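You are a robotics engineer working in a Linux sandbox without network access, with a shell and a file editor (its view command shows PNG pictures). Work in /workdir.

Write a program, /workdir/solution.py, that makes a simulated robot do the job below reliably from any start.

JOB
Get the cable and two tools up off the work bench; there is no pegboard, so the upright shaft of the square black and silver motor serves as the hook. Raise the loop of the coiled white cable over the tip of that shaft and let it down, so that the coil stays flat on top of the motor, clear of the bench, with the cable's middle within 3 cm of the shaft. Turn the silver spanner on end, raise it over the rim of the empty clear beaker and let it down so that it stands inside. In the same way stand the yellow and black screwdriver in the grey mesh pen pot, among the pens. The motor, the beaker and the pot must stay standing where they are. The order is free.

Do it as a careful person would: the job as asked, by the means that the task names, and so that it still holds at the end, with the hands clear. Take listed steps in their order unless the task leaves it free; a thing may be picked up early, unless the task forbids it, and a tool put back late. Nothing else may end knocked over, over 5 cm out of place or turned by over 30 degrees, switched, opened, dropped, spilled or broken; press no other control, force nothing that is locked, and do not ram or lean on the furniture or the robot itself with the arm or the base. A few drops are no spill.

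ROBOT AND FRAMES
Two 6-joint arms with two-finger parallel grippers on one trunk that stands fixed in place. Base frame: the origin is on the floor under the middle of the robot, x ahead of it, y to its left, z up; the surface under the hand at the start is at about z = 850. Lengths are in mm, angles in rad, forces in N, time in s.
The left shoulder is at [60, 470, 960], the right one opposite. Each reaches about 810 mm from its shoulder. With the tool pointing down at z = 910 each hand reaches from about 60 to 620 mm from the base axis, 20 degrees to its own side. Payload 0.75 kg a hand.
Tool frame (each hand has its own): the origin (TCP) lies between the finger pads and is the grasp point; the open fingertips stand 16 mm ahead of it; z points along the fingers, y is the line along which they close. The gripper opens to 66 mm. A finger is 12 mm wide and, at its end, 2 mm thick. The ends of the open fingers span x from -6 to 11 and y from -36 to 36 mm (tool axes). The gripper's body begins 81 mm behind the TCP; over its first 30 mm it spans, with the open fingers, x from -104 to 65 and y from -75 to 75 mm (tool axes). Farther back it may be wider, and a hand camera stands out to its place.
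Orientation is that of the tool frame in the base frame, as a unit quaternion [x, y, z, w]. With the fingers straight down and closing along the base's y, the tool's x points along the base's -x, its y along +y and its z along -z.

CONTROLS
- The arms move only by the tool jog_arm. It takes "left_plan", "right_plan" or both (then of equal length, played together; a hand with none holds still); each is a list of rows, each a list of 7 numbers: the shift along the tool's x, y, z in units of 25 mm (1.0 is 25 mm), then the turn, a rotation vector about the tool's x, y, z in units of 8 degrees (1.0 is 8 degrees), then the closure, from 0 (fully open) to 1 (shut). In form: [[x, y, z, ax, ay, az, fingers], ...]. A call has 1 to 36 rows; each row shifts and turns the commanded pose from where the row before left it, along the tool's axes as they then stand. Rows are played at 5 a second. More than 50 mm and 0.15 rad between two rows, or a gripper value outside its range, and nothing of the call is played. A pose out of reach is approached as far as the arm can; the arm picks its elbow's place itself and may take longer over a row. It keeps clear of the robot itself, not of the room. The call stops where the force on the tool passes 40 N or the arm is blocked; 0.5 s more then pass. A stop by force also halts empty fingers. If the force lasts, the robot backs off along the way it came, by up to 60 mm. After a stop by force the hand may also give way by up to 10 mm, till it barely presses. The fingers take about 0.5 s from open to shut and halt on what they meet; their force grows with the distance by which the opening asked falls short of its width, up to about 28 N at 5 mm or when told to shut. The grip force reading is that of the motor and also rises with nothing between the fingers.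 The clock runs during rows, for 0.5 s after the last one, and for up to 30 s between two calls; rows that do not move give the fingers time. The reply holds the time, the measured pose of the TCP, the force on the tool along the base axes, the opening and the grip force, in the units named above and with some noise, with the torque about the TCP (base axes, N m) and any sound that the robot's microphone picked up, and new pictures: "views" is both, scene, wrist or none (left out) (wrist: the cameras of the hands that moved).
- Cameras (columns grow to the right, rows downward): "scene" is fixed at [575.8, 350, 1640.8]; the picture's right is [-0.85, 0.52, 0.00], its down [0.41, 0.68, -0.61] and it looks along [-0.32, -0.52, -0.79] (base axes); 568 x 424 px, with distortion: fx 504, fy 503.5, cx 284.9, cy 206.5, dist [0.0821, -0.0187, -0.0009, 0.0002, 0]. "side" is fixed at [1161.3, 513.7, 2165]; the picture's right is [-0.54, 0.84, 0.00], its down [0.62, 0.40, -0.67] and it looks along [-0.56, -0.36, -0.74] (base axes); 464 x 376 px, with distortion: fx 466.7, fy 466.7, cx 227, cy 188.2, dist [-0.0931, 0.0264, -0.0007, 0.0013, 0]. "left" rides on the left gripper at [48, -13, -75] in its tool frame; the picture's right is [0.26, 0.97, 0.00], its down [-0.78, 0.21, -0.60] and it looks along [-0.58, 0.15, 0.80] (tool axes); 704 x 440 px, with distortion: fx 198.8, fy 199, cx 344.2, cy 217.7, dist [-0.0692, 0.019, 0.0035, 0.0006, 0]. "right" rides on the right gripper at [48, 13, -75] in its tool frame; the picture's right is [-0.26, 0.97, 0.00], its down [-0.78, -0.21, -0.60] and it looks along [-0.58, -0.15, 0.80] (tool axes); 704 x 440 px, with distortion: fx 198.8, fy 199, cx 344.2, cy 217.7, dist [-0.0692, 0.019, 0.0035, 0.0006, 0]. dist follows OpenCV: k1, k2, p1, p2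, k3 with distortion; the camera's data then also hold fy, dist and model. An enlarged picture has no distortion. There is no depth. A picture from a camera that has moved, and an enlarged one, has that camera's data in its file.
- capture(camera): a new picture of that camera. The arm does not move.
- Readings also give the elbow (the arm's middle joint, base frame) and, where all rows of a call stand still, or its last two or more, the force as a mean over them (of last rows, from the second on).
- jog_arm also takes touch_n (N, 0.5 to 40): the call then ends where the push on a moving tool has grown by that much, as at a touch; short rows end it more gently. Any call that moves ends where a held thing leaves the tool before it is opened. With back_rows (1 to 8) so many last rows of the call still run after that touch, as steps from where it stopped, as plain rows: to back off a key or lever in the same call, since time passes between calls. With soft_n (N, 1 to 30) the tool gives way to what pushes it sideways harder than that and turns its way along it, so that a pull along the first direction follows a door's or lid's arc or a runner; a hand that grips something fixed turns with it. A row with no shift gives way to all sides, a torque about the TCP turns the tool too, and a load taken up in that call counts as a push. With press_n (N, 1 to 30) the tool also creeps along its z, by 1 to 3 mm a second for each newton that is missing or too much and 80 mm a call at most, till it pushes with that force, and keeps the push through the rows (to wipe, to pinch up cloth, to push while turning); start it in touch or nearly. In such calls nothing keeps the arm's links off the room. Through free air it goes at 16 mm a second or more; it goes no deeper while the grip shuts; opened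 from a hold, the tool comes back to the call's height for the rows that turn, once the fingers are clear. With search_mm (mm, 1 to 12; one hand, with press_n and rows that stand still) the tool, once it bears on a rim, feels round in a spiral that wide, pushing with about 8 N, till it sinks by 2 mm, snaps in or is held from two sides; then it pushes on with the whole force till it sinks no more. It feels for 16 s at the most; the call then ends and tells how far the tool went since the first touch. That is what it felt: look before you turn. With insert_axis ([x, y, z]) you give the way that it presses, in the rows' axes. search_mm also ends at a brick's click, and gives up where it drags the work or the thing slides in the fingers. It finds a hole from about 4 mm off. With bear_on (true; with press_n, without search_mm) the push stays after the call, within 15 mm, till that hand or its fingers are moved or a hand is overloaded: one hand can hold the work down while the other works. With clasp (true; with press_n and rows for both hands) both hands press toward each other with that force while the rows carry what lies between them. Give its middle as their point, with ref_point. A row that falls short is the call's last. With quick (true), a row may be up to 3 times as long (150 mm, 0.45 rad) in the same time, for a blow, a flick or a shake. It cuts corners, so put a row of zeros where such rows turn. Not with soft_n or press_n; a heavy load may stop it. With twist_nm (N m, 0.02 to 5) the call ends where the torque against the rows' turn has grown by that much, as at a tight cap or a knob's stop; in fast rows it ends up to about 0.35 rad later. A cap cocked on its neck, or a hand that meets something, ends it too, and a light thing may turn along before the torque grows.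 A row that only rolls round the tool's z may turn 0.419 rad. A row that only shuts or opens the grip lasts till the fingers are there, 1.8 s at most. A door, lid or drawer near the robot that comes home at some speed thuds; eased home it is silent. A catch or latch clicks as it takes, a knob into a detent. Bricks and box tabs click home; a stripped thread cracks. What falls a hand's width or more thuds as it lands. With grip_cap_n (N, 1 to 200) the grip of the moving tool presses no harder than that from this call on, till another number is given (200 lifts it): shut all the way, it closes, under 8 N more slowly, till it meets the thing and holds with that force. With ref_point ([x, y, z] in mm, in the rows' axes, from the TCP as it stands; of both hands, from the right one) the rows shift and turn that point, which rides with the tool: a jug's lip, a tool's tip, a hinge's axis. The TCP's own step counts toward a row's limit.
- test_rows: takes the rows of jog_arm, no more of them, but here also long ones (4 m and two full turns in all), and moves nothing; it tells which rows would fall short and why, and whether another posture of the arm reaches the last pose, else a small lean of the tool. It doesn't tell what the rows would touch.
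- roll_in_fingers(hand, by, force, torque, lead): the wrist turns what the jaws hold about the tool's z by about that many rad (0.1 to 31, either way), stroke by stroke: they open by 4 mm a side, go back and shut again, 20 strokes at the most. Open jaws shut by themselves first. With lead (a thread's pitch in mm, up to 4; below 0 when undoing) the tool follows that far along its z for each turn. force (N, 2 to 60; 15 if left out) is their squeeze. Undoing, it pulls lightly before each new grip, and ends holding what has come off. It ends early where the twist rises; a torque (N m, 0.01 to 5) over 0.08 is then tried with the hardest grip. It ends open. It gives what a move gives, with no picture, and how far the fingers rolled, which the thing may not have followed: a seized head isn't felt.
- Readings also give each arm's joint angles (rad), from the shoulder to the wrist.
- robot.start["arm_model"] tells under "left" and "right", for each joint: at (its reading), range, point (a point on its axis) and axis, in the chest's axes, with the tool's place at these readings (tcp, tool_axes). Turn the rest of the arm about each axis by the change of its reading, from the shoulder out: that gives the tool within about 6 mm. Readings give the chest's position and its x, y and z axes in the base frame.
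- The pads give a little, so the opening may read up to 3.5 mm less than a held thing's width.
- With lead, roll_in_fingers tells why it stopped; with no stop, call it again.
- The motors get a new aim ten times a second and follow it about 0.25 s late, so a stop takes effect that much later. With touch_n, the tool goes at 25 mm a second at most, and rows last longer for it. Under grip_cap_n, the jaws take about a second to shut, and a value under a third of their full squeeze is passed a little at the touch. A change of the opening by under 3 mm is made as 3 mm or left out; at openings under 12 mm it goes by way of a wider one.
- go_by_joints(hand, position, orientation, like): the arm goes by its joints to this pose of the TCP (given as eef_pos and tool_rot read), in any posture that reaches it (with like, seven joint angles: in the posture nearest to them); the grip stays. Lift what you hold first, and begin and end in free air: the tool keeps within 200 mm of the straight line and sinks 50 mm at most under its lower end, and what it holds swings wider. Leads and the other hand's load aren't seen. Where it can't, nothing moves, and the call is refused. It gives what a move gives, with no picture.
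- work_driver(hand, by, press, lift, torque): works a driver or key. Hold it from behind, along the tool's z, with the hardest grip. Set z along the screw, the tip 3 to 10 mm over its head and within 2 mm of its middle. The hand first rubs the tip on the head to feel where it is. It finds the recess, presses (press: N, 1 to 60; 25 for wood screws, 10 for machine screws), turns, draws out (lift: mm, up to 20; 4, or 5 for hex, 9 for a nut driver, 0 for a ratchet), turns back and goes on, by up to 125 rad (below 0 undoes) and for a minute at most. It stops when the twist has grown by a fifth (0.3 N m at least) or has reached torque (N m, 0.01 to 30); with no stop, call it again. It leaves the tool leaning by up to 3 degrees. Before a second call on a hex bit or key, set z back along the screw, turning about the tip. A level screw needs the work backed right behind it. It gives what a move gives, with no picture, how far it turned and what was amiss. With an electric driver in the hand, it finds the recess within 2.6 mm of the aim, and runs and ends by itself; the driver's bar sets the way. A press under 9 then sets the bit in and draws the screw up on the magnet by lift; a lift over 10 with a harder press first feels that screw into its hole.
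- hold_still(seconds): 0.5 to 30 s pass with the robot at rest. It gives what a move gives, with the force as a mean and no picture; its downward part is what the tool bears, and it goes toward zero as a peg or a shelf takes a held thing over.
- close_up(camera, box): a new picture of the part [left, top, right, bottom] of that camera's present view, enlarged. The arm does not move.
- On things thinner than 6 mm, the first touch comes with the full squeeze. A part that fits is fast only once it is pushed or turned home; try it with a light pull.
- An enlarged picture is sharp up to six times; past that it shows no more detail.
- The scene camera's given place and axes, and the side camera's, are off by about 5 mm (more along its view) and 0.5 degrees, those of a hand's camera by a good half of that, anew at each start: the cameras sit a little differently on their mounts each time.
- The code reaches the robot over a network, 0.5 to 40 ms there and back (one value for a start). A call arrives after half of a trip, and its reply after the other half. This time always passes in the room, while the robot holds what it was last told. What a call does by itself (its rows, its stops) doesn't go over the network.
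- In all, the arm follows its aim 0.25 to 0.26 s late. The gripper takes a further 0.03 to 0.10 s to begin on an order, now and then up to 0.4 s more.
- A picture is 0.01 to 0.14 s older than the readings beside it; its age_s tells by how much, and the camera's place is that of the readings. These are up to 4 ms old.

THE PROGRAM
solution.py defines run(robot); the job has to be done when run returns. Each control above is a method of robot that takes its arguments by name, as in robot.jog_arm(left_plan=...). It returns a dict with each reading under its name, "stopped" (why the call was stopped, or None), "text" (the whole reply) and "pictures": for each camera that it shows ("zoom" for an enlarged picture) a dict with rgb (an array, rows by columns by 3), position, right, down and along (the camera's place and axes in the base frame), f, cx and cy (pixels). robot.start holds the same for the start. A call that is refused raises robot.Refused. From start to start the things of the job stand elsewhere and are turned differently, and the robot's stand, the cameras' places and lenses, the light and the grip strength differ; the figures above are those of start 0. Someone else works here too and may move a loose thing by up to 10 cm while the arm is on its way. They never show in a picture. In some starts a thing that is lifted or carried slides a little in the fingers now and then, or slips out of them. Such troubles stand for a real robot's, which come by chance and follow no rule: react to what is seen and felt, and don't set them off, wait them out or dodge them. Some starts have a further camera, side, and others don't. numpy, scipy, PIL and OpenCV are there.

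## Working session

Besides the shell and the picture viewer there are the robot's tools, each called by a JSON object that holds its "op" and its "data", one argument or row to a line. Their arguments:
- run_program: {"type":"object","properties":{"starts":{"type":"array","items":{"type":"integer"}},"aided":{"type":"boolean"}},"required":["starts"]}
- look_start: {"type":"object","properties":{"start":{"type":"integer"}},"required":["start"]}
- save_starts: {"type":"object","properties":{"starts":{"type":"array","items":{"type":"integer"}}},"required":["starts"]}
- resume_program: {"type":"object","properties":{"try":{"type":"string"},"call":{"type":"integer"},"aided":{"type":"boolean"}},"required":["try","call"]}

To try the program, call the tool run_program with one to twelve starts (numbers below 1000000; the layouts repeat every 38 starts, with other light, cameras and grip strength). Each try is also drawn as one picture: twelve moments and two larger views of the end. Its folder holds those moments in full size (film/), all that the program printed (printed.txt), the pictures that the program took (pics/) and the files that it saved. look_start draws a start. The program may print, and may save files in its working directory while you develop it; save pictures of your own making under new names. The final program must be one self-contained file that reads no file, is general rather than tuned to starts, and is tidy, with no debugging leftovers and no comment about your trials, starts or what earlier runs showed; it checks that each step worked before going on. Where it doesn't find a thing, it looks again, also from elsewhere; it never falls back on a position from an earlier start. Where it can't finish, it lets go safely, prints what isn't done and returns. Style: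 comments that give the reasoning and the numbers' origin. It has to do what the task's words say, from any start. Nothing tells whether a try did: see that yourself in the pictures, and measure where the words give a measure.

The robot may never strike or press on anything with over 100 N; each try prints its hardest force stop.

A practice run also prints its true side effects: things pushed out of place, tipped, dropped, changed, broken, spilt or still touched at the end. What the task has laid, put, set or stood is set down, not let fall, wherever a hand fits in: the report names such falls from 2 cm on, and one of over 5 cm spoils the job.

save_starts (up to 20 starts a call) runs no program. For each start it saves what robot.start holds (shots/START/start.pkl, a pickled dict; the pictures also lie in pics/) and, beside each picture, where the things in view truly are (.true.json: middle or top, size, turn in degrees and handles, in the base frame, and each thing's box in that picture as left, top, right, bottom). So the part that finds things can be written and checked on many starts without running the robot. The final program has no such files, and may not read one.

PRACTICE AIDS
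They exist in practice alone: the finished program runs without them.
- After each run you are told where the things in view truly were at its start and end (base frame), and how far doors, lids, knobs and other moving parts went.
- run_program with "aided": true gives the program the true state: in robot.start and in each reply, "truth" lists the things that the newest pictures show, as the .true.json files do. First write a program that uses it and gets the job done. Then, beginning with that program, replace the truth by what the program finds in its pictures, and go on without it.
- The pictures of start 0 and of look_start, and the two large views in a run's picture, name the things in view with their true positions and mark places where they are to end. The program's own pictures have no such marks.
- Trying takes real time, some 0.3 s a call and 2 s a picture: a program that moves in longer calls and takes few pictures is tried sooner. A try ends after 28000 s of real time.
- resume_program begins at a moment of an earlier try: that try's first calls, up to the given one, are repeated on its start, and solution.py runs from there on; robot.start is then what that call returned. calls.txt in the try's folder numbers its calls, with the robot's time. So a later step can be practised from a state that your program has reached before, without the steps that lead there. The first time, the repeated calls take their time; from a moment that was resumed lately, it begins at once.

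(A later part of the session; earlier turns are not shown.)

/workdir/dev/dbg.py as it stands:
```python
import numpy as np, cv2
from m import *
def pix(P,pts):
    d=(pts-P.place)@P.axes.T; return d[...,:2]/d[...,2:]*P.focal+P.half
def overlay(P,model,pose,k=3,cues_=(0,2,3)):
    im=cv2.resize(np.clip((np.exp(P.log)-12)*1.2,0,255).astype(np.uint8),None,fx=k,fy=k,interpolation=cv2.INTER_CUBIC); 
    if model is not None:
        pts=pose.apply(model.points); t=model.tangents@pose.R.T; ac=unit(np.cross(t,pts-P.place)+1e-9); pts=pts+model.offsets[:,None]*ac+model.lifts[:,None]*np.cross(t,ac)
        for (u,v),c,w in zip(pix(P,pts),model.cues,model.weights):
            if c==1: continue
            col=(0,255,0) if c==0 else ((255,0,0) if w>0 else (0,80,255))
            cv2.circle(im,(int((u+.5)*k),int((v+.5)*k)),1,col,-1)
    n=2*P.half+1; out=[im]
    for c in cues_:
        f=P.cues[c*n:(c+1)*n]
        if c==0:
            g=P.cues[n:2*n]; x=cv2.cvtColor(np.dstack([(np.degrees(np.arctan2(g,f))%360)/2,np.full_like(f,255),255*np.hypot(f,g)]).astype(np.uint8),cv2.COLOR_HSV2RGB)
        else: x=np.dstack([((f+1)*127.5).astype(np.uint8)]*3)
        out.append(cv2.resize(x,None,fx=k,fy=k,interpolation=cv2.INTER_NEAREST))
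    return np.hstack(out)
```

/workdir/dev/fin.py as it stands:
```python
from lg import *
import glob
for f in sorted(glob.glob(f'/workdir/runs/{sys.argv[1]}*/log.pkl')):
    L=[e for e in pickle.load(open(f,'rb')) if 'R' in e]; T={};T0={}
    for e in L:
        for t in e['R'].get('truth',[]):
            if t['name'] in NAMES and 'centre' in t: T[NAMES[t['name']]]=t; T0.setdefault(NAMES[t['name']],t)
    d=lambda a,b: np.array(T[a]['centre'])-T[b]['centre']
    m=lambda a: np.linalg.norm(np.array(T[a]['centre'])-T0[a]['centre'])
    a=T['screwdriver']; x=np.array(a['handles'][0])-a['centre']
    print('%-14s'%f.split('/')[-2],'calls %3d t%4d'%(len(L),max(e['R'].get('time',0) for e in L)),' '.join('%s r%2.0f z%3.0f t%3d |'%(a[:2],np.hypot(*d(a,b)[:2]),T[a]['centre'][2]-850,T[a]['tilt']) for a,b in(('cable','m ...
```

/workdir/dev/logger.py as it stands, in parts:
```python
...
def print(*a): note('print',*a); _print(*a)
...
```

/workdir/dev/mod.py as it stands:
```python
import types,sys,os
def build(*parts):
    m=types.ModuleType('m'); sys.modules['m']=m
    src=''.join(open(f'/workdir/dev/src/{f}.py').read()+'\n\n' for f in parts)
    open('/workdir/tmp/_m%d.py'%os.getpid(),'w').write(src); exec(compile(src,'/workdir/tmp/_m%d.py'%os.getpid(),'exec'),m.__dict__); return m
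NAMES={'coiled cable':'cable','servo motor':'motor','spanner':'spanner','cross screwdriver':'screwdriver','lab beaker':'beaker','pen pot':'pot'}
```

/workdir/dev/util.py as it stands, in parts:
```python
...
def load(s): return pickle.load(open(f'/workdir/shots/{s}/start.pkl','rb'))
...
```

```bash
cd /workdir/dev; python fin.py 015; cat > pens.py <<'E'
from lg import *
import glob
for f in sorted(x for p in sys.argv[1].split(',') for x in glob.glob(f'/workdir/runs/{p}*/log.pkl')):
    L=[e for e in pickle.load(open(f,'rb')) if 'R' in e]; P=[]; T={}
    for e in L:
        p=[t for t in e['R'].get('truth',[]) if t['name']=='ballpoint pen']
        for t in e['R'].get('truth',[]):
            if t['name'] in NAMES and 'centre' in t: T[NAMES[t['name']]]=t
        if len(p)==3 or (p and not P): P=p
    a=T['screwdriver']; x=np.array(a['handles'][0])-a['centre']
    print('%-12s'%f.split('/')[-2],'lean %2.0f'%np.degrees(np.arctan2(np.hypot(*x[:2]),x[2])),[(t['tilt'],int(t['centre'][2]-850)) for t in P])
E
python pens.py 011,012,013,014,015; python lg.py 015_start30 0 200 q | cut -c1-230 | sed -n 8,40p
```

```text
015_start16    calls 140 t 241 ca r 8 z 77 t  0 | sp r18 z 79 t 58 | sc r31 z106 t 83 | lean  9 foot 2.0 moved 1 1 3
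015_start17    calls 119 t 211 ca r 6 z 77 t  0 | sp r20 z 80 t 61 | sc r33 z106 t 85 | lean 10 foot 1.0 moved 0 1 0
015_start19    calls 122 t 235 ca r11 z 77 t  0 | sp r19 z 80 t 58 | sc r37 z 99 t122 | lean 41 foot 8.0 moved 0 1 1
015_start20    calls 129 t 228 ca r14 z 77 t  0 | sp r21 z 80 t 58 | sc r34 z 99 t102 | lean 17 foot -5.0 moved 0 0 13
015_start23    calls 138 t 255 ca r23 z 77 t  0 | sp r18 z 80 t 58 | sc r31 z100 t 96 | lean 18 foot -4.0 moved 0 0 0
015_start28    calls 123 t 219 ca r13 z 77 t  0 | sp r18 z 80 t 58 | sc r19 z 93 t 81 | lean 32 foot -4.0 moved 0 0 19
015_start29    calls 125 t 239 ca r 9 z 77 t  0 | sp r21 z 79 t 58 | sc r20 z 97 t100 | lean 22 foot -5.0 moved 0 4 2
015_start30    calls 141 t 262 ca r 7 z 77 t  0 | sp r61 z  4 t179 | sc r25 z 94 t113 | lean 23 foot -7.0 moved 1 25 13
015_start33    calls 146 t 256 ca r11 z 77 t  0 | sp r20 z 79 t 58 | sc r22 z 93 t101 | lean 27 foot -8.0 moved 0 1 4
015_start35    calls 117 t 222 ca r18 z 77 t  0 | sp r19 z 79 t 58 | sc r34 z 99 t106 | lean 17 foot -5.0 moved 0 0 0
011_start10  lean 48 [(11, 74), (21, 71), (22, 70)]
011_start12  lean 47 [(11, 73), (34, 64), (10, 74)]
011_start14  lean 13 [(10, 74), (10, 74), (11, 74)]
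011_start2   lean 11 [(11, 74), (11, 74), (10, 74)]
011_start22  lean 40 [(3, 74), (10, 74), (10, 74)]
011_start26  lean 47 [(10, 74), (10, 74), (10, 74)]
011_start31  lean 47 [(10, 74), (33, 65), (10, 74)]
011_start32  lean 11 [(11, 74), (10, 74), (10, 74)]
011_start34  lean 47 [(11, 73), (10, 74), (33, 65)]
011_start36  lean 44 [(10, 74), (10, 74), (9, 74)]
011_start4   lean 47 [(11, 74), (34, 64), (10, 74)]
011_start5   lean 47 [(9, 74), (10, 74), (10, 74)]
012_start10  lean 11 [(11, 74), (11, 74), (11, 74)]
012_start12  lean 48 [(10, 74), (9, 74), (10, 74)]
012_start22  lean 11 [(11, 74), (11, 74), (11, 74)]
012_start26  lean  8 [(11, 74), (11, 74), (11, 74)]
012_start31  lean 48 [(10, 74), (10, 74), (10, 74)]
012_start34  lean 14 [(9, 74), (11, 73), (10, 74)]
012_start4   lean 83 [(10, 74), (10, 74), (11, 74)]
012_start5   lean 47 [(10, 74), (10, 74), (10, 74)]
013_start0   lean 11 [(11, 74), (10, 74), (10, 74)]
013_start11  lean 40 [(11, 74), (10, 74), (10, 74)]
013_start15  lean 40 [(11, 74), (10, 74), (21, 71)]
013_start25  lean 40 [(11, 74), (9, 74), (20, 71)]
013_start31  lean 40 [(10, 74), (11, 74), (10, 74)]
013_start37  lean 39 [(10, 74), (10, 74), (28, 68)]
013_start4   lean 39 [(10, 74), (10, 74), (22, 71)]
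013_start6   lean 37 [(11, 74), (10, 74), (28, 68)]
014_start0   lean 18 [(10, 74), (19, 71), (12, 73)]
014_start11  lean  9 [(11, 74), (10, 74), (11, 74)]
014_start13  lean 17 [(11, 74), (21, 71), (10, 74)]
014_start15  lean 18 [(11, 74), (13, 73), (11, 74)]
014_start25  lean 18 [(23, 70), (11, 74), (10, 74)]
014_start31  lean 11 [(11, 74), (11, 74), (11, 74)]
014_start37  lean 25 [(20, 71), (11, 73), (11, 74)]
014_start4   lean 40 [(10, 74), (30, 67), (9, 74)]
014_start6   lean 12 [(11, 74), (11, 74), (11, 74)]
014_start7   lean 26 [(18, 72), (11, 73), (10, 74)]
015_start16  lean  9 [(11, 74), (10, 74), (11, 74)]
015_start17  lean 10 [(10, 74), (11, 74), (10, 74)]
015_start19  lean 41 [(34, 64), (32, 65), (20, 71)]
015_start20  lean 17 [(11, 74), (24, 70), (9, 74)]
015_start23  lean 18 [(20, 71), (9, 74), (11, 74)]
015_start28  lean 32 [(20, 71), (20, 71), (34, 64)]
015_start29  lean 22 [(28, 74), (11, 74), (9, 74)]
015_start30  lean 23 [(40, 78), (11, 74), (10, 74)]
015_start33  lean 27 [(11, 74), (34, 64), (10, 74)]
015_start35  lean 17 [(10, 74), (35, 64), (27, 68)]
     # sight cable 0.53 0.89 1 <562 -200 974 az-89 el0> <562 -196 974 az-89 el3> <564 -209 850 az52 el0> [P] False <534 -189 984 az-118 el-20>  TRUE [ 556 -203  976] -89
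     # lowered cable -1.91 <534 -189 939 az-121 el-21> <536 -186 937 az-121 el-22>  TRUE [ 558 -204  927] -90
     # sight cable 0.68 0.94 1 <565 -195 926 az-89 el0> <566 -197 926 az-90 el3> <564 -209 850 az52 el0> [P] True <537 -184 939 az-121 el-22>  TRUE [ 558 -204  927] -90
     # in place cable scene 0.81 True <565 -199 926 az-92 el0> [ 563.8 -208.8  850. ] P <0 -31 13 az-32 el-23>  TRUE [ 557 -205  927] -91
     # lookout spanner True <350 -322 854 az4 el0> [[0.76 <348 -304 854 az7 el0>] [0.53 <333 -305 854 az6 el0>] [0.45 <363 -302 854 az-173 el0>]] P <319 -326 1024 az4 el9>  TRUE [ 350 -302  854] -176
     # hover spanner 0.47 0.68 <350 -322 854 az7 el0> <348 -318 854 az7 el0> P <302 -328 921 az8 el10>  TRUE [ 350 -302  854] -176
     # down spanner 0.47 <301 -328 867 az7 el9> <302 -329 867 az7 el10>  TRUE [ 350 -302  854] -176
     # hover spanner 0.40 0.59 <350 -322 854 az7 el0> <346 -320 854 az8 el0> P <302 -329 867 az7 el10>  TRUE [ 350 -302  854] -176
     # shut spanner 16.70 <307 -331 867 az7 el10>  TRUE [ 351 -303  854] -174
     # hand spanner 0.54 [  8 -16   0] 1 [P] False <416 -436 1125 az-119 el-69>  TRUE [ 436 -402 1083] -117
     # sight spanner 0.72 0.92 1 <425 -449 1074 az-118 el-79> <433 -442 1059 az-118 el-78> <411 -448 850 az0 el0> [P] False <424 -452 1125 az-119 el-69>  TRUE [ 436 -402 1083] -117
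     # hand spanner 0.48 [4 4 0] 1 [P] False <410 -445 1134 az-121 el-69>  TRUE [ 422 -395 1092] -117
     # sight spanner 0.69 0.88 1 <423 -431 1068 az-122 el-78> <419 -435 1068 az-123 el-78> <411 -448 850 az0 el0> [P] False <414 -441 1134 az-121 el-69>  TRUE [ 422 -395 1092] -117
     # lowered spanner -30.86 <413 -440 1004 az-119 el-68> <415 -439 973 az-118 el-69>  TRUE [ 423 -395  928] -119
     # hand spanner 0.46 [0 4 0] 1 [P] False <413 -441 1133 az-119 el-68>  TRUE [ 420 -396 1090] -117
     # sight spanner 0.73 0.90 1 <418 -432 1067 az-119 el-77> <421 -430 1066 az138 el-87> <411 -448 850 az0 el0> [P] False <413 -437 1133 az-119 el-68>  TRUE [ 420 -396 1090] -117
     # hand spanner 0.45 [ 8 12  0] 1 [P] False <416 -427 1137 az-114 el-55>  TRUE [ 419 -396 1085] -121
     # sight spanner 0.65 0.88 1 <427 -422 1070 az-119 el-77> <426 -416 1064 az-121 el-78> <411 -448 850 az0 el0> [P] False <424 -415 1137 az-114 el-55>  TRUE [ 419 -396 1085] -121
     # hand spanner 0.39 [10 16  0] 1 [P] False <418 -433 1138 az-114 el-55>  TRUE [ 412 -414 1087] -121
     # sight spanner 0.70 0.88 1 <429 -417 1065 az-121 el-78> <422 -423 1070 az-117 el-63> <411 -448 850 az0 el0> [P] False <428 -417 1138 az-114 el-55>  TRUE [ 412 -414 1087] -121
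     # hand spanner 0.34 [0 0 0] 1 [P] False <424 -431 1139 az-113 el-63>  TRUE [ 413 -423 1092] -122
     # sight spanner 0.60 0.98 1 <424 -429 1071 az-117 el-71> <421 -435 1070 az-96 el-72> <411 -448 850 az0 el0> [P] False <424 -431 1139 az-113 el-63>  TRUE [ 413 -423 1092] -122
     # print Setback: the right arm was stopped in row 6 (right hand): the held thing left the tool; the commanded pose is now the measured one. 
     # in place cable scene 0.81 True <564 -199 926 az-91 el0> [ 563.8 -208.8  850. ] P <0 -31 13 az-32 el-23>  TRUE [ 557 -205  927] -91
     # in place spanner scene 0.78 True <384 -419 937 az-116 el-74> [ 411.  -447.5  850. ] P <64 4 27 az-4 el10>  TRUE [ 453 -466  854] -87
     # lookout screwdriver True <382 102 865 az-9 el0> [[0.98 <383 92 865 az-7 el0>] [0.98 <377 92 865 az-7 el0>] [0.64 <388 94 865 az-9 el0>]] P <355 106 1026 az-9 el9>  TRUE [384 111 865] -10
     # hover screwdriver 0.68 0.59 <382 102 865 az-7 el0> <375 109 865 az-6 el0> P <311 113 915 az-7 el10>  TRUE [384 111 865] -10
     # down screwdriver 2.97 <312 110 867 az-6 el9> <313 109 870 az-6 el10>  TRUE [384 111 865] -10
     # hover screwdriver 0.43 0.38 <382 102 865 az-6 el0> <387 106 865 az-7 el0> P <313 109 867 az-6 el10>  TRUE [384 111 865] -10
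     # shut screwdriver 31.60 <308 104 866 az-5 el10>  TRUE [384 106 865] -5
     # hand screwdriver 0.60 [20 -6  0] 1 [P] False <441 -59 1189 az144 el-71>  TRUE [ 450  -45 1107] 88
     # sight screwdriver 0.80 0.88 1 <457 -60 1117 az122 el-85> <458 -54 1113 az56 el-83> <426 -35 850 az-5 el0> [P] False <461 -65 1189 az144 el-71>  TRUE [ 450  -45 1107] 88
     # lowered screwdriver 3.07 <447 -61 1031 az156 el-66> <445 -59 1034 az160 el-69>  TRUE [432 -43 956] 127
```

View /workdir/runs/015_start30/film.png

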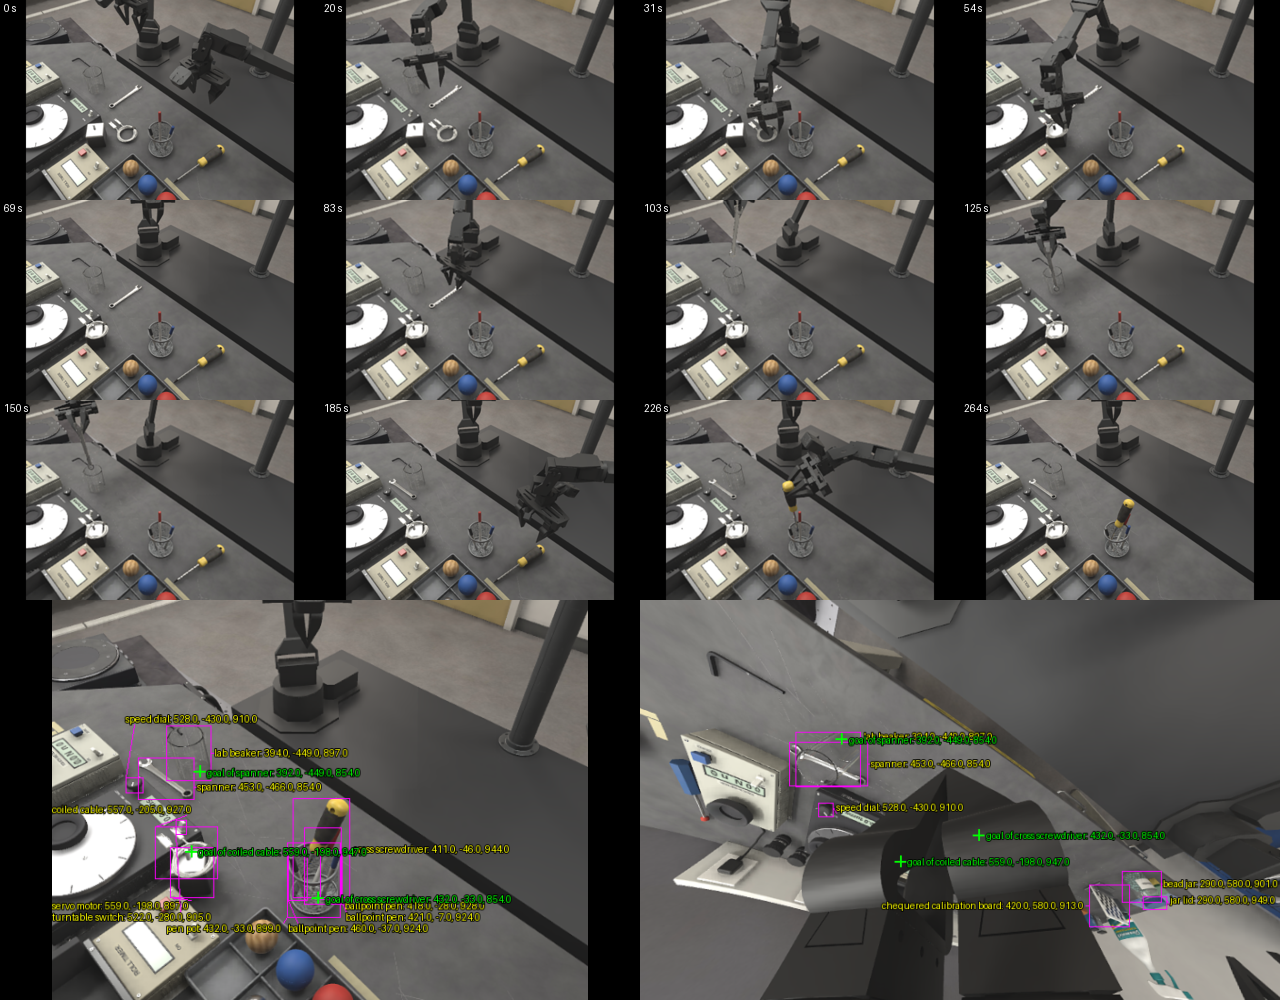

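```bash
cd /workdir/dev; cat sv.py; cat cases.py; cat sg3.py; python lg.py 015_start30 60 100 | grep -v close_up | cut -c1-170
```

```text
from cases import *
ims=[];lab=[]
for a in sys.argv[1:]:
    r,ns=a.split(':'); ns=list(map(int,ns.split(',')))
    for kind in('sight','in place'):
      for c in notes(r,kind):
        if c['n'] not in ns: continue
        w=c['w']
        for d in (w[8] if kind=='sight' else [w[7]]):
            P=Pa_(d); pose=P_(w[6] if kind=='sight' else w[5]); im=overlay(P,(RAISED if kind=='sight' else STOOD)[w[1]],pose,2,(7,))
            n=2*P.half+1; m=cv2.resize((P.clear==0).astype(np.uint8),None,fx=2,fy=2)>0; m=np.hstack([m,m]); im[m]=im[m]//2+np.array([0,0,70],np.uint8)
            u,v=(pix(P,pose.p)*2).astype(int); h=170; u=np.clip(u,h,2*n-h); v=np.clip(v,h,2*n-h)
            ims.append(np.hstack([im[v-h:v+h,u-h:u+h],im[v-h:v+h,2*n+u-h:2*n+u+h]])); lab.append('%s %d'%(r,c['n']))
montage(ims,2,'../tmp/a.png',lab)
import os; os.environ['OPENBLAS_NUM_THREADS']='1'
from lg import *
from mod import *
build('a_geom','b_see','c_arm','d_plan','e_job'); from m import *
import m as M_
from dbg import *
import glob
cv2.setNumThreads(1)
def P_(w): return Pose(w['p'],w['R'])
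def V_(d):
    if d is None: return None
    v=View.__new__(View); v.__dict__.update(d); v.rgb=cv2.imdecode(d['rgb'],cv2.IMREAD_COLOR); v.clear=cv2.imdecode(d['clear'],0); return v
def Pa_(d,plain=False,centre=None,radius=None):
    p=Patch(V_(d['view']),d['centre'] if centre is None else centre,radius or d['radius'],None if plain else V_(d['earlier'])); p.place=d['place']; return p
def notes(run,kind):
    f=f'/workdir/tmp/notes_{run}.pkl'
    if not os.path.exists(f):
        out=[]; T={}
        for e in pickle.load(open(f'/workdir/runs/{run}/log.pkl','rb')):
            if 'R' in e:
                n=e['n']
                for t in e['R'].get('truth',[]):
                    if t['name'] in NAMES and 'centre' in t: T[NAMES[t['name']]]=dict(t,n=n)
                if 'left_gripper_width' in e['R']: W={s:(e['R'][s+'_gripper_width'],np.array(e['R'][s+'_eef_pos']),np.array(e['R'][s+'_tool_rot'])) for s in('left','right')}
            elif e['words'][0]!='locate': out.append(dict(run=run,n=n,w=e['words'],T=dict(T),W=W))
        pickle.dump(out,open(f,'wb'))
    return [c for c in pickle.load(open(f,'rb')) if c['w'][0]==kind]
def runs(pat): return sorted((r.split('/')[-2] for p in pat.split(',') for r in glob.glob(f'/workdir/runs/{p}*/log.pkl')),key=lambda r:(r[:3],int(r.split('start')[1])))
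def true_mid(c,name): return np.array(c['T'][name]['centre'])
def true_axis(c,name):
    t=c['T'][name]
    if name=='screwdriver': return unit(np.array(t['centre'])-t['handles'][0])
from cases import *
import multiprocessing as mp, time, types
from util import load
S0=load(0)
def mkarm(c,pose):
    side=min(('left','right'),key=lambda s:np.linalg.norm(c['W'][s][1]-pose.p))
    a=Arm(types.SimpleNamespace(start=S0),side); a.pose=pose; a.opening=c['W'][side][0]; a.shoulder=a.shoulder+pose.p-c['W'][side][1]; return a
def cases(pat):
    out=[]
    for r in runs(pat):
        H={c['n']:c for c in notes(r,'hand')}; first={}; shuts=[c['n'] for c in notes(r,'shut')]
        for i,c in enumerate(notes(r,'sight')):
            if c['w'][1]=='cable': continue
            key=max(n for n in shuts if n<c['n']); first.setdefault(key,i); out.append((r,i,first[key]))
    return out
def one(a):
    r,i,i0,cams,fn,opt=a; A=notes(r,'sight'); c=A[i]; w=c['w']; name=w[1]; h=[x for x in notes(r,'hand') if x['n']==c['n']][0]['w']
    w0=A[i0]['w']; grip=P_(w0[10]).inverse()@P_(w0[5]); held=P_(w[10]).inverse()@P_(w[5]); rest=w[9]
    if name=='screwdriver' and r<'012': grip=grip@Pose(-3.5*UP,rot_y(.078))
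    if len(w[8])!=len(h[5]) or max(cams)>=len(w[8]) or (len(cams)==1 and False): return None
    tool=P_(h[7]); tilt=c['T'][name]['tilt']
    if [x for x in notes(r,'shut') if x['n']<c['n']][-1]['T'][name]['tilt']>90: tilt=180-tilt
    if len(cams)==1 and not rest:
        side=min(('left','right'),key=lambda s:np.linalg.norm(c['W'][s][1]-tool.p)); tool=Pose(np.array([*tool.p[:2],c['W'][side][1][2]]),tool.R)
    arm=mkarm(c,tool); two=len(cams)>1 and not rest
    hs,off=find_hand([Pa_(h[5][k]) for k in cams],arm.pose.p,arm.solids(),16*two); tool=tool.shifted(off)
    Ps=[Pa_(w[8][k]) for k in cams]; t0=time.time()
    s,seen=fn(Ps,name,tool,grip,held,two,rest,**opt); vis=sum(share(P,RAISED[name],seen) for P in Ps)
    e=(seen.p-w[7]['p']*(1,1,0))-(true_mid(c,name)-true_mid(c,TARGET[name])*(1,1,0)); ax=true_axis(c,name)
    if ax is not None: e=e+3.5*seen.R[:,2]; ax=unit(ax-0.078*seen.R[:,2])
    if ax is not None: d=102*(seen.R[:,0]-ax); ang=np.degrees(np.arccos(min(1,seen.R[:,0]@ax)))
    else:
        n=seen.R[:,2]; t=np.radians(tilt); da=t-np.arccos(n[2]); ang=np.degrees(abs(da))
        d=86*long_end(name,grip)*(seen.R[:,0]-turn(da*unit(np.cross(UP,n)))@seen.R[:,0])
    g=tool@grip; tp=np.degrees(np.arccos(min(1,g.R[:,0]@ax))) if ax is not None else abs(tilt-np.degrees(np.arccos(g.R[2,2])))
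    return dict(r=r,n=c['n'],name=name,rest=rest,cams=cams,s=s/max(vis,.4),e=np.hypot(*(e+d)[:2]),ec=np.hypot(*e[:2]),z=(e+d)[2],ang=ang,tp=tp,t=time.time()-t0,seen=seen,i=i,ev=e@seen.R,dv=d@seen.R,gv=None if ax is None else (g.R[:,0]-ax)@seen.R*102)
def old(Ps,name,tool,grip,held,two,rest): return find_held(Ps,name,tool,held,6*two)
def go(fn,opt={},pat='010,011',camsets=((0,),(1,),(0,1))):
    jobs=[(*x,cams,fn,opt) for x in cases(pat) for cams in camsets]
    with mp.Pool(2) as p: return [x for x in p.map(one,jobs) if x]
def summ(R):
    for name in LENGTH:
        print(name[:2],'  '.join('%s%d: n%d e %.0f/%.0f/%.0f c%.0f/%.0f a%.0f/%.0f'%('r' if rest else 'h',k,len(X),*np.percentile([x['e'] for x in X],(50,90,100)),*np.percentile([x['ec'] for x in X],(50,100)),*np.percentile([x['ang'] for x in X],(90,100))) for rest in (False,True) for k in (1,2) for X in [[x for x in R if x['name']==name and x['rest']==rest and len(x['cams'])==k]] if X))
def worst(R,lim=16): print(' | '.join('%s/%d%s %s%s s%.2f e%.0f z%.0f a%.0f tp%.0f'%(x['r'][9:],x['n'],'r'*x['rest'],x['name'][:2],''.join(map(str,x['cams'])),x['s'],x['e'],x['z'],x['ang'],x['tp']) for x in R if x['e']>lim))
if __name__=='__main__':
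    R=go(old); summ(R); worst(R); print(np.mean([x['t'] for x in R]))
    for name in LENGTH: print(name,'true pivots',sorted(round(x['tp']) for x in R if x['name']==name and x['cams']==(0,)))
     # hand spanner 0.54 [  8 -16   0] 1 [P] False <416 -436 1125 az-119 el-69>  TRUE [ 436 -402 1083] -117
     # sight spanner 0.72 0.92 1 <425 -449 1074 az-118 el-79> <433 -442 1059 az-118 el-78> <411 -448 850 az0 el0> [P] False <424 -452 1125 az-119 el-69>  TRUE [ 436 -402 
61 t108 r 2  d18 c1.00 [ 407.2 -432.  1130.5] w 16.0 F [11.8 -7.   2.2] 
62 t108 r 1  d8 c1.00 [ 401.8 -429.4 1133.6] w 16.0 F [11.4 -7.7  1.5] 
     # hand spanner 0.48 [4 4 0] 1 [P] False <410 -445 1134 az-121 el-69>  TRUE [ 422 -395 1092] -117
     # sight spanner 0.69 0.88 1 <423 -431 1068 az-122 el-78> <419 -435 1068 az-123 el-78> <411 -448 850 az0 el0> [P] False <414 -441 1134 az-121 el-69>  TRUE [ 422 -395 
64 t110 r 1  d2 c1.00 [ 399.9 -427.9 1133.4] w 16.0 F [10.  -5.4 -0.2] 
65 t113 r 16 P d0 c1.00 [ 396.1 -425.3 1110.6] w 16.0 F [ 1.6 -3.   4.7] 
66 t114 r 1  d5 c1.00 [ 398.7 -426.  1107.6] w 16.0 F [-8.9  4.9 -3.6] 
67 t118 r 16 P d0 c1.00 [ 400.1 -426.7 1081.8] w 16.0 F [ 0.9 -0.9  5.7] 
68 t122 r 16 P d0 c1.00 [ 400.3 -426.9 1053.4] w 16.0 F [ 0.9 -0.2  5.1] 
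69 t125 r 16 P d0 c1.00 [ 401.7 -427.  1025.9] w 16.0 F [-0.6 -1.7  5.5] 
70 t129 r 16 P d0 c1.00 [ 401.3 -426.3  999.2] w 16.0 F [-0.2 -1.7  6.2] 
71 t131 r 6 P d0 c1.00 [ 401.8 -426.5  990.7] w 16.0 F [-1.3 -1.7  5.8] 
72 t133 r 6 P d0 c1.00 [ 401.8 -426.4  981.6] w 16.0 F [-0.3 -1.7  5.8] 
73 t134 r 6 P d0 c1.00 [ 402.7 -426.6  972.8] w 16.0 F [-0.1 -1.1  7. ] 
     # lowered spanner -30.86 <413 -440 1004 az-119 el-68> <415 -439 973 az-118 el-69>  TRUE [ 423 -395  928] -119
74 t138 r 14  d161 c1.00 [ 403.7 -428.1 1119.4] w 16.0 F [ 3.3  0.1 -9.3] 
75 t138 r 1  d15 c1.00 [ 401.1 -429.1 1132.9] w 16.0 F [ 2.8  1.4 -8.8] 
     # hand spanner 0.46 [0 4 0] 1 [P] False <413 -441 1133 az-119 el-68>  TRUE [ 420 -396 1090] -117
     # sight spanner 0.73 0.90 1 <418 -432 1067 az-119 el-77> <421 -430 1066 az138 el-87> <411 -448 850 az0 el0> [P] False <413 -437 1133 az-119 el-68>  TRUE [ 420 -396 1
77 t141 r 6  d13 c1.00 [ 398.4 -419.9 1145.9] w 16.0 F [-9.8  3.1 -6.5] 
78 t142 r 1  d12 c1.00 [ 404.1 -419.2 1136.6] w 16.0 F [-4.9 -0.2  1.7] 
     # hand spanner 0.45 [ 8 12  0] 1 [P] False <416 -427 1137 az-114 el-55>  TRUE [ 419 -396 1085] -121
     # sight spanner 0.65 0.88 1 <427 -422 1070 az-119 el-77> <426 -416 1064 az-121 el-78> <411 -448 850 az0 el0> [P] False <424 -415 1137 az-114 el-55>  TRUE [ 419 -396 
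80 t143 r 2  d20 c1.00 [ 397.5 -436.8 1137.8] w 16.0 F [-9.5  6.9 -6.4] 
     # hand spanner 0.39 [10 16  0] 1 [P] False <418 -433 1138 az-114 el-55>  TRUE [ 412 -414 1087] -121
     # sight spanner 0.70 0.88 1 <429 -417 1065 az-121 el-78> <422 -423 1070 az-117 el-63> <411 -448 850 az0 el0> [P] False <428 -417 1138 az-114 el-55>  TRUE [ 412 -414 
82 t144 r 3  d15 c1.00 [ 394.5 -451.2 1139.3] w 16.0 F [-0.2  2.6  3.8] 
     # hand spanner 0.34 [0 0 0] 1 [P] False <424 -431 1139 az-113 el-63>  TRUE [ 413 -423 1092] -122
     # sight spanner 0.60 0.98 1 <424 -429 1071 az-117 el-71> <421 -435 1070 az-96 el-72> <411 -448 850 az0 el0> [P] False <424 -431 1139 az-113 el-63>  TRUE [ 413 -423 1
84 t146 r 3  d9 c1.00 [ 395.9 -460.3 1136.8] w 16.0 F [1.4 0.8 3.6] 
85 t150 r 16 P d0 c1.00 [ 395.1 -460.4 1108. ] w 16.0 F [-0.5 -1.5  4.7] 
86 t153 r 16 P d0 c1.00 [ 396.  -460.5 1079.7] w 16.0 F [ 0.  -3.   6.5] 
87 t157 r 16 P d0 c1.00 [ 395.7 -460.2 1052.5] w 16.0 F [ 0.6 -0.8  5. ] 
88 t161 r 16 P d0 c1.00 [ 396.  -459.9 1025.8] w 15.8 F [ 0. -1.  6.] 
89 t165 r 16 P d0 c1.00 [ 396.6 -459.4 1003.7] w 15.7 F [ 0.9 -1.   5.4] 
90 t166 r 6 P d0 c1.00 [ 397.  -459.7  994.7] w 15.7 F [ 0.7 -0.6  6.4] 
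91 t168 r 6 P d0 c1.00 [ 397.3 -459.4  985.8] w 0.0 F [-2.2  0.8 -0.4] stopped in row 6 (right hand): the held thing left the tool; the comma
     # print Setback: the right arm was stopped in row 6 (right hand): the held thing left the tool; the commanded pose is now the measured one. 
92 t170 r 3  d24 c1.00 [ 397.1 -459.4 1003.3] w 0.0 F [ 1.9 -0.3 -9.5] 
93 t175 r 25  d352 c1.00 [ 188.5 -301.4 1136. ] w 0.0 F [-2.7 -5.8 -6.1] 
     # in place cable scene 0.81 True <564 -199 926 az-91 el0> [ 563.8 -208.8  850. ] P <0 -31 13 az-32 el-23>  TRUE [ 557 -205  927] -91
     # in place spanner scene 0.78 True <384 -419 937 az-116 el-74> [ 411.  -447.5  850. ] P <64 4 27 az-4 el10>  TRUE [ 453 -466  854] -87
96 capture scene
98 t184 l 25  d231 c0.06 [ 353.3  110.1 1029.6] w 62.0 F [-9.8 13.7 -4.7] 
99 t185 l 1  d5 c0.06 [ 355.4  106.3 1026.1] w 62.0 F [-9.2 13.5 -6.7] 
100 capture scene
```

```bash
cd /workdir/dev; ls; wc -l src/*; cat src/a_geom.py
```

```text
aided.py
base0.py
cases.py
dbg.py
ed.py
evglob.py
exp1.py
exp2.py
fin.py
geo.py
hand.py
hov.py
inhand.py
ip.py
lg.py
logger.py
mk.sh
mod.py
only.sh
pens.py
plantest.py
rel.py
rel2.py
rel3.py
sfm.py
sg.py
sg2.py
sg3.py
src
src_old1
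src_v11
src_v9
sv.py
t1.py
t2.py
t3.py
t4.py
t5.py
t6.py
t7.py
t8.py
tc.py
td.py
tr.py
tune.py
util.py
  183 src/a_geom.py
  333 src/b_see.py
  110 src/c_arm.py
  237 src/d_plan.py
  410 src/e_job.py
 1273 total
import itertools
from dataclasses import dataclass

import cv2
import numpy as np
from scipy.spatial import ConvexHull
from scipy.spatial.transform import Rotation

BENCH = 850.0
UP = np.array([0.0, 0.0, 1.0])
RING_R, RING_TUBE, RING_TO_MIDDLE = 30.0, 5.5, 21.5
MOTOR_H, SHAFT_H = 70.0, 94.0
RIM_H, FLOOR = 96.0, 4.0
LENGTH = {"spanner": 172.0, "screwdriver": 204.0}
REST = {"cable": 6.0, "spanner": 4.0, "screwdriver": 15.0}
TARGET = {"cable": "motor", "spanner": "beaker", "screwdriver": "pot"}


def unit(v):
    return v / np.linalg.norm(v, axis=-1, keepdims=True)


def level(angle):
    return np.array([np.cos(angle), np.sin(angle), 0.0])


def bearing(v):
    return np.arctan2(v[1], v[0])


def rot_y(a):
    c, s = np.cos(a), np.sin(a)
    return np.array([[c, 0, s], [0, 1, 0], [-s, 0, c]])


def rot_z(a):
    c, s = np.cos(a), np.sin(a)
    return np.array([[c, -s, 0], [s, c, 0], [0, 0, 1]])


def turn(vector):
    return Rotation.from_rotvec(vector).as_matrix()


def turn_between(a, b):
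    return Rotation.from_matrix(b @ a.T).as_rotvec()


def flat_distance(a, b):
    return np.linalg.norm((a - b)[:2])


@dataclass
class Pose:
    p: np.ndarray
    R: np.ndarray

    def __matmul__(self, other):
        return Pose(self.p + self.R @ other.p, self.R @ other.R)

    def inverse(self):
        return Pose(-self.R.T @ self.p, self.R.T)

    def apply(self, points):
        return self.p + np.asarray(points, float) @ self.R.T

    def shifted(self, by):
        return Pose(self.p + by, self.R)

    def toward(self, other, t):
        return Pose(self.p + t * (other.p - self.p), turn(t * turn_between(self.R, other.R)) @ self.R)


def long_end(name, held):
    return 1 if name == "screwdriver" or held.R[:, 0] @ held.p > 0 else -1


def tool_ends(name, held):
    return np.outer((1, -1), (long_end(name, held) * LENGTH[name] / 2, 0, 0))


def pivoted(name, held, droop, swing=0.0):
    hinge = np.array([0, 0, 16 - REST[name]])
    R = rot_z(swing) @ rot_y(-np.sign(long_end(name, held) * held.R[0, 0]) * droop)
    return Pose(hinge - R @ hinge, R) @ held


def stride(a, b):
    return max(np.linalg.norm(b.p - a.p), 240 * np.linalg.norm(turn_between(a.R, b.R))) + 1e-6


def pen_rods():
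    return [(15.5 * level(a) + FLOOR * UP, 41 * level(a) + 144 * UP, 5) for a in np.radians([0, 120, 240])]


BODY = {
    "cable": [((0, 0, -6), (0, 0, 8), 35), ((35, 12, 0), (88, 12, 0), 7), ((35, -12, 0), (88, -12, 0), 7)],
    "spanner": [((-87, 0, 0), (87, 0, 0), 6), ((-73, 0, -3), (-73, 0, 4), 15), ((77, 0, -3), (77, 0, 5), 11)],
    "screwdriver": [((-102, 0, 0), (6, 0, 0), 17), ((6, 0, 0), (102, 0, 0), 3)],
    "motor": [((0, 0, 0), (0, 0, MOTOR_H), 38), ((0, 0, 0), (0, 0, SHAFT_H), 4)],
    "beaker": [((0, 0, 0), (0, 0, 95), 38)],
    "pot": [((0, 0, 0), (0, 0, 98), 41)] + pen_rods(),
    "stood tool": [((0, 0, 95), (0, 0, 195), 70)],
}


def rods(name, pose):
    return [(pose.apply(a), pose.apply(b), r) for a, b, r in BODY[name]]


def rod_distance(points, rod):
    a, b, radius = rod
    length = np.linalg.norm(b - a)
    offset = points - (a + b) / 2
    along = offset @ ((b - a) / length)
    radial = np.sqrt(np.maximum((offset ** 2).sum(-1) - along ** 2, 0)) - radius
    axial = np.abs(along) - length / 2
    return np.hypot(np.maximum(radial, 0), np.maximum(axial, 0)) + np.minimum(np.maximum(radial, axial), 0)


def carried_balls(name):
    if name == "cable":
        ring = [(*RING_R * level(a), RING_TUBE) for a in np.arange(12) * np.pi / 6]
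        return np.array(ring + [(x, y, 0, 6) for x in (58, 80) for y in (-13, 13)])
    half = LENGTH[name] / 2
    return np.array([(x, 0, 0, (17 if x < 11 else 3) if name == "screwdriver" else 10)
                     for x in np.linspace(-half + 10, half - 4, 12)])


UPPER_ARM, FOREARM, HAND, KINK = 305.9, 300.0, 199.7, 0.1974
JOINT_LOW = np.array([-3.05, -1.81, 0.55, -3.05, 0.2, -3.05])
JOINT_HIGH = np.array([3.05, 1.22, 2.75, 3.05, 2.19, 3.05])


def forward(shoulder, q):
    heading = rot_z(q[0])
    elbow = shoulder + UPPER_ARM * (heading @ rot_y(q[1] + KINK))[:, 2]
    forearm = heading @ rot_y(q[1] + q[2])
    R = forearm @ rot_z(q[3]) @ rot_y(q[4]) @ rot_z(q[5])
    return Pose(elbow + FOREARM * forearm[:, 2] + HAND * R[:, 2], R), elbow


def inverse(shoulder, pose):
    w = pose.p - HAND * pose.R[:, 2] - shoulder
    bend = np.arccos(np.clip((w @ w - UPPER_ARM ** 2 - FOREARM ** 2) / (2 * UPPER_ARM * FOREARM), -1, 1))
    lift = (np.arctan2(np.hypot(w[0], w[1]), w[2]) - KINK
            - np.arctan2(FOREARM * np.sin(bend), UPPER_ARM + FOREARM * np.cos(bend)))
    M = (rot_z(bearing(w)) @ rot_y(lift + bend + KINK)).T @ pose.R
    return np.array([bearing(w), lift, bend + KINK, np.arctan2(M[1, 2], M[0, 2]),
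                     np.arccos(np.clip(M[2, 2], -1, 1)), np.arctan2(M[2, 1], -M[2, 0])])


def joint_room(q):
    return min((q - JOINT_LOW).min(), (JOINT_HIGH - q).min())


def pointing(heading, lean=0.0, flipped=False):
    return rot_z(heading) @ rot_y(np.pi - lean) @ rot_z(np.pi * flipped)


def hand_blocks(side, opening):
    def block(*ends):
        return np.array([[x, y, end[4]] for end in ends for x in end[:2] for y in end[2:4]], float)

    blocks = []
    for sign in (1, -1):
        tip, root = sign * (opening / 2 + np.array([[0, 2], [0, 21]]))
        blocks += [block((-5, 7, *tip, 16), (-29, 31, *root, -50)), block((-29, 31, *root, -50), (-24, 26, *root, -81))]
    y = 13 if side == "right" else -13
    return blocks + [block((-27, 27, -75, 75, -81), (-27, 27, -75, 75, -106)),
                     block((46, 65, y - 9, y + 9, -73), (27, 65, y - 9, y + 9, -95)),
                     block((-104, -60, -22, 22, -88), (-104, -25, -22, 22, -132)),
                     block((-25, 25, -30, 30, -106), (-25, 25, -30, 30, -220))]


def fill(block, spacing=16):
    corners = block.reshape(2, 2, 2, 3)
    weights = []
    for axis in range(3):
        edge = np.linalg.norm(np.diff(corners, axis=axis), axis=-1).max()
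        t = np.linspace(0, 1, int(edge / spacing) + 2)
        weights.append(np.stack([1 - t, t], 1))
    return np.einsum("ai,bj,ck,ijkx->abcx", *weights, corners).reshape(-1, 3)
```

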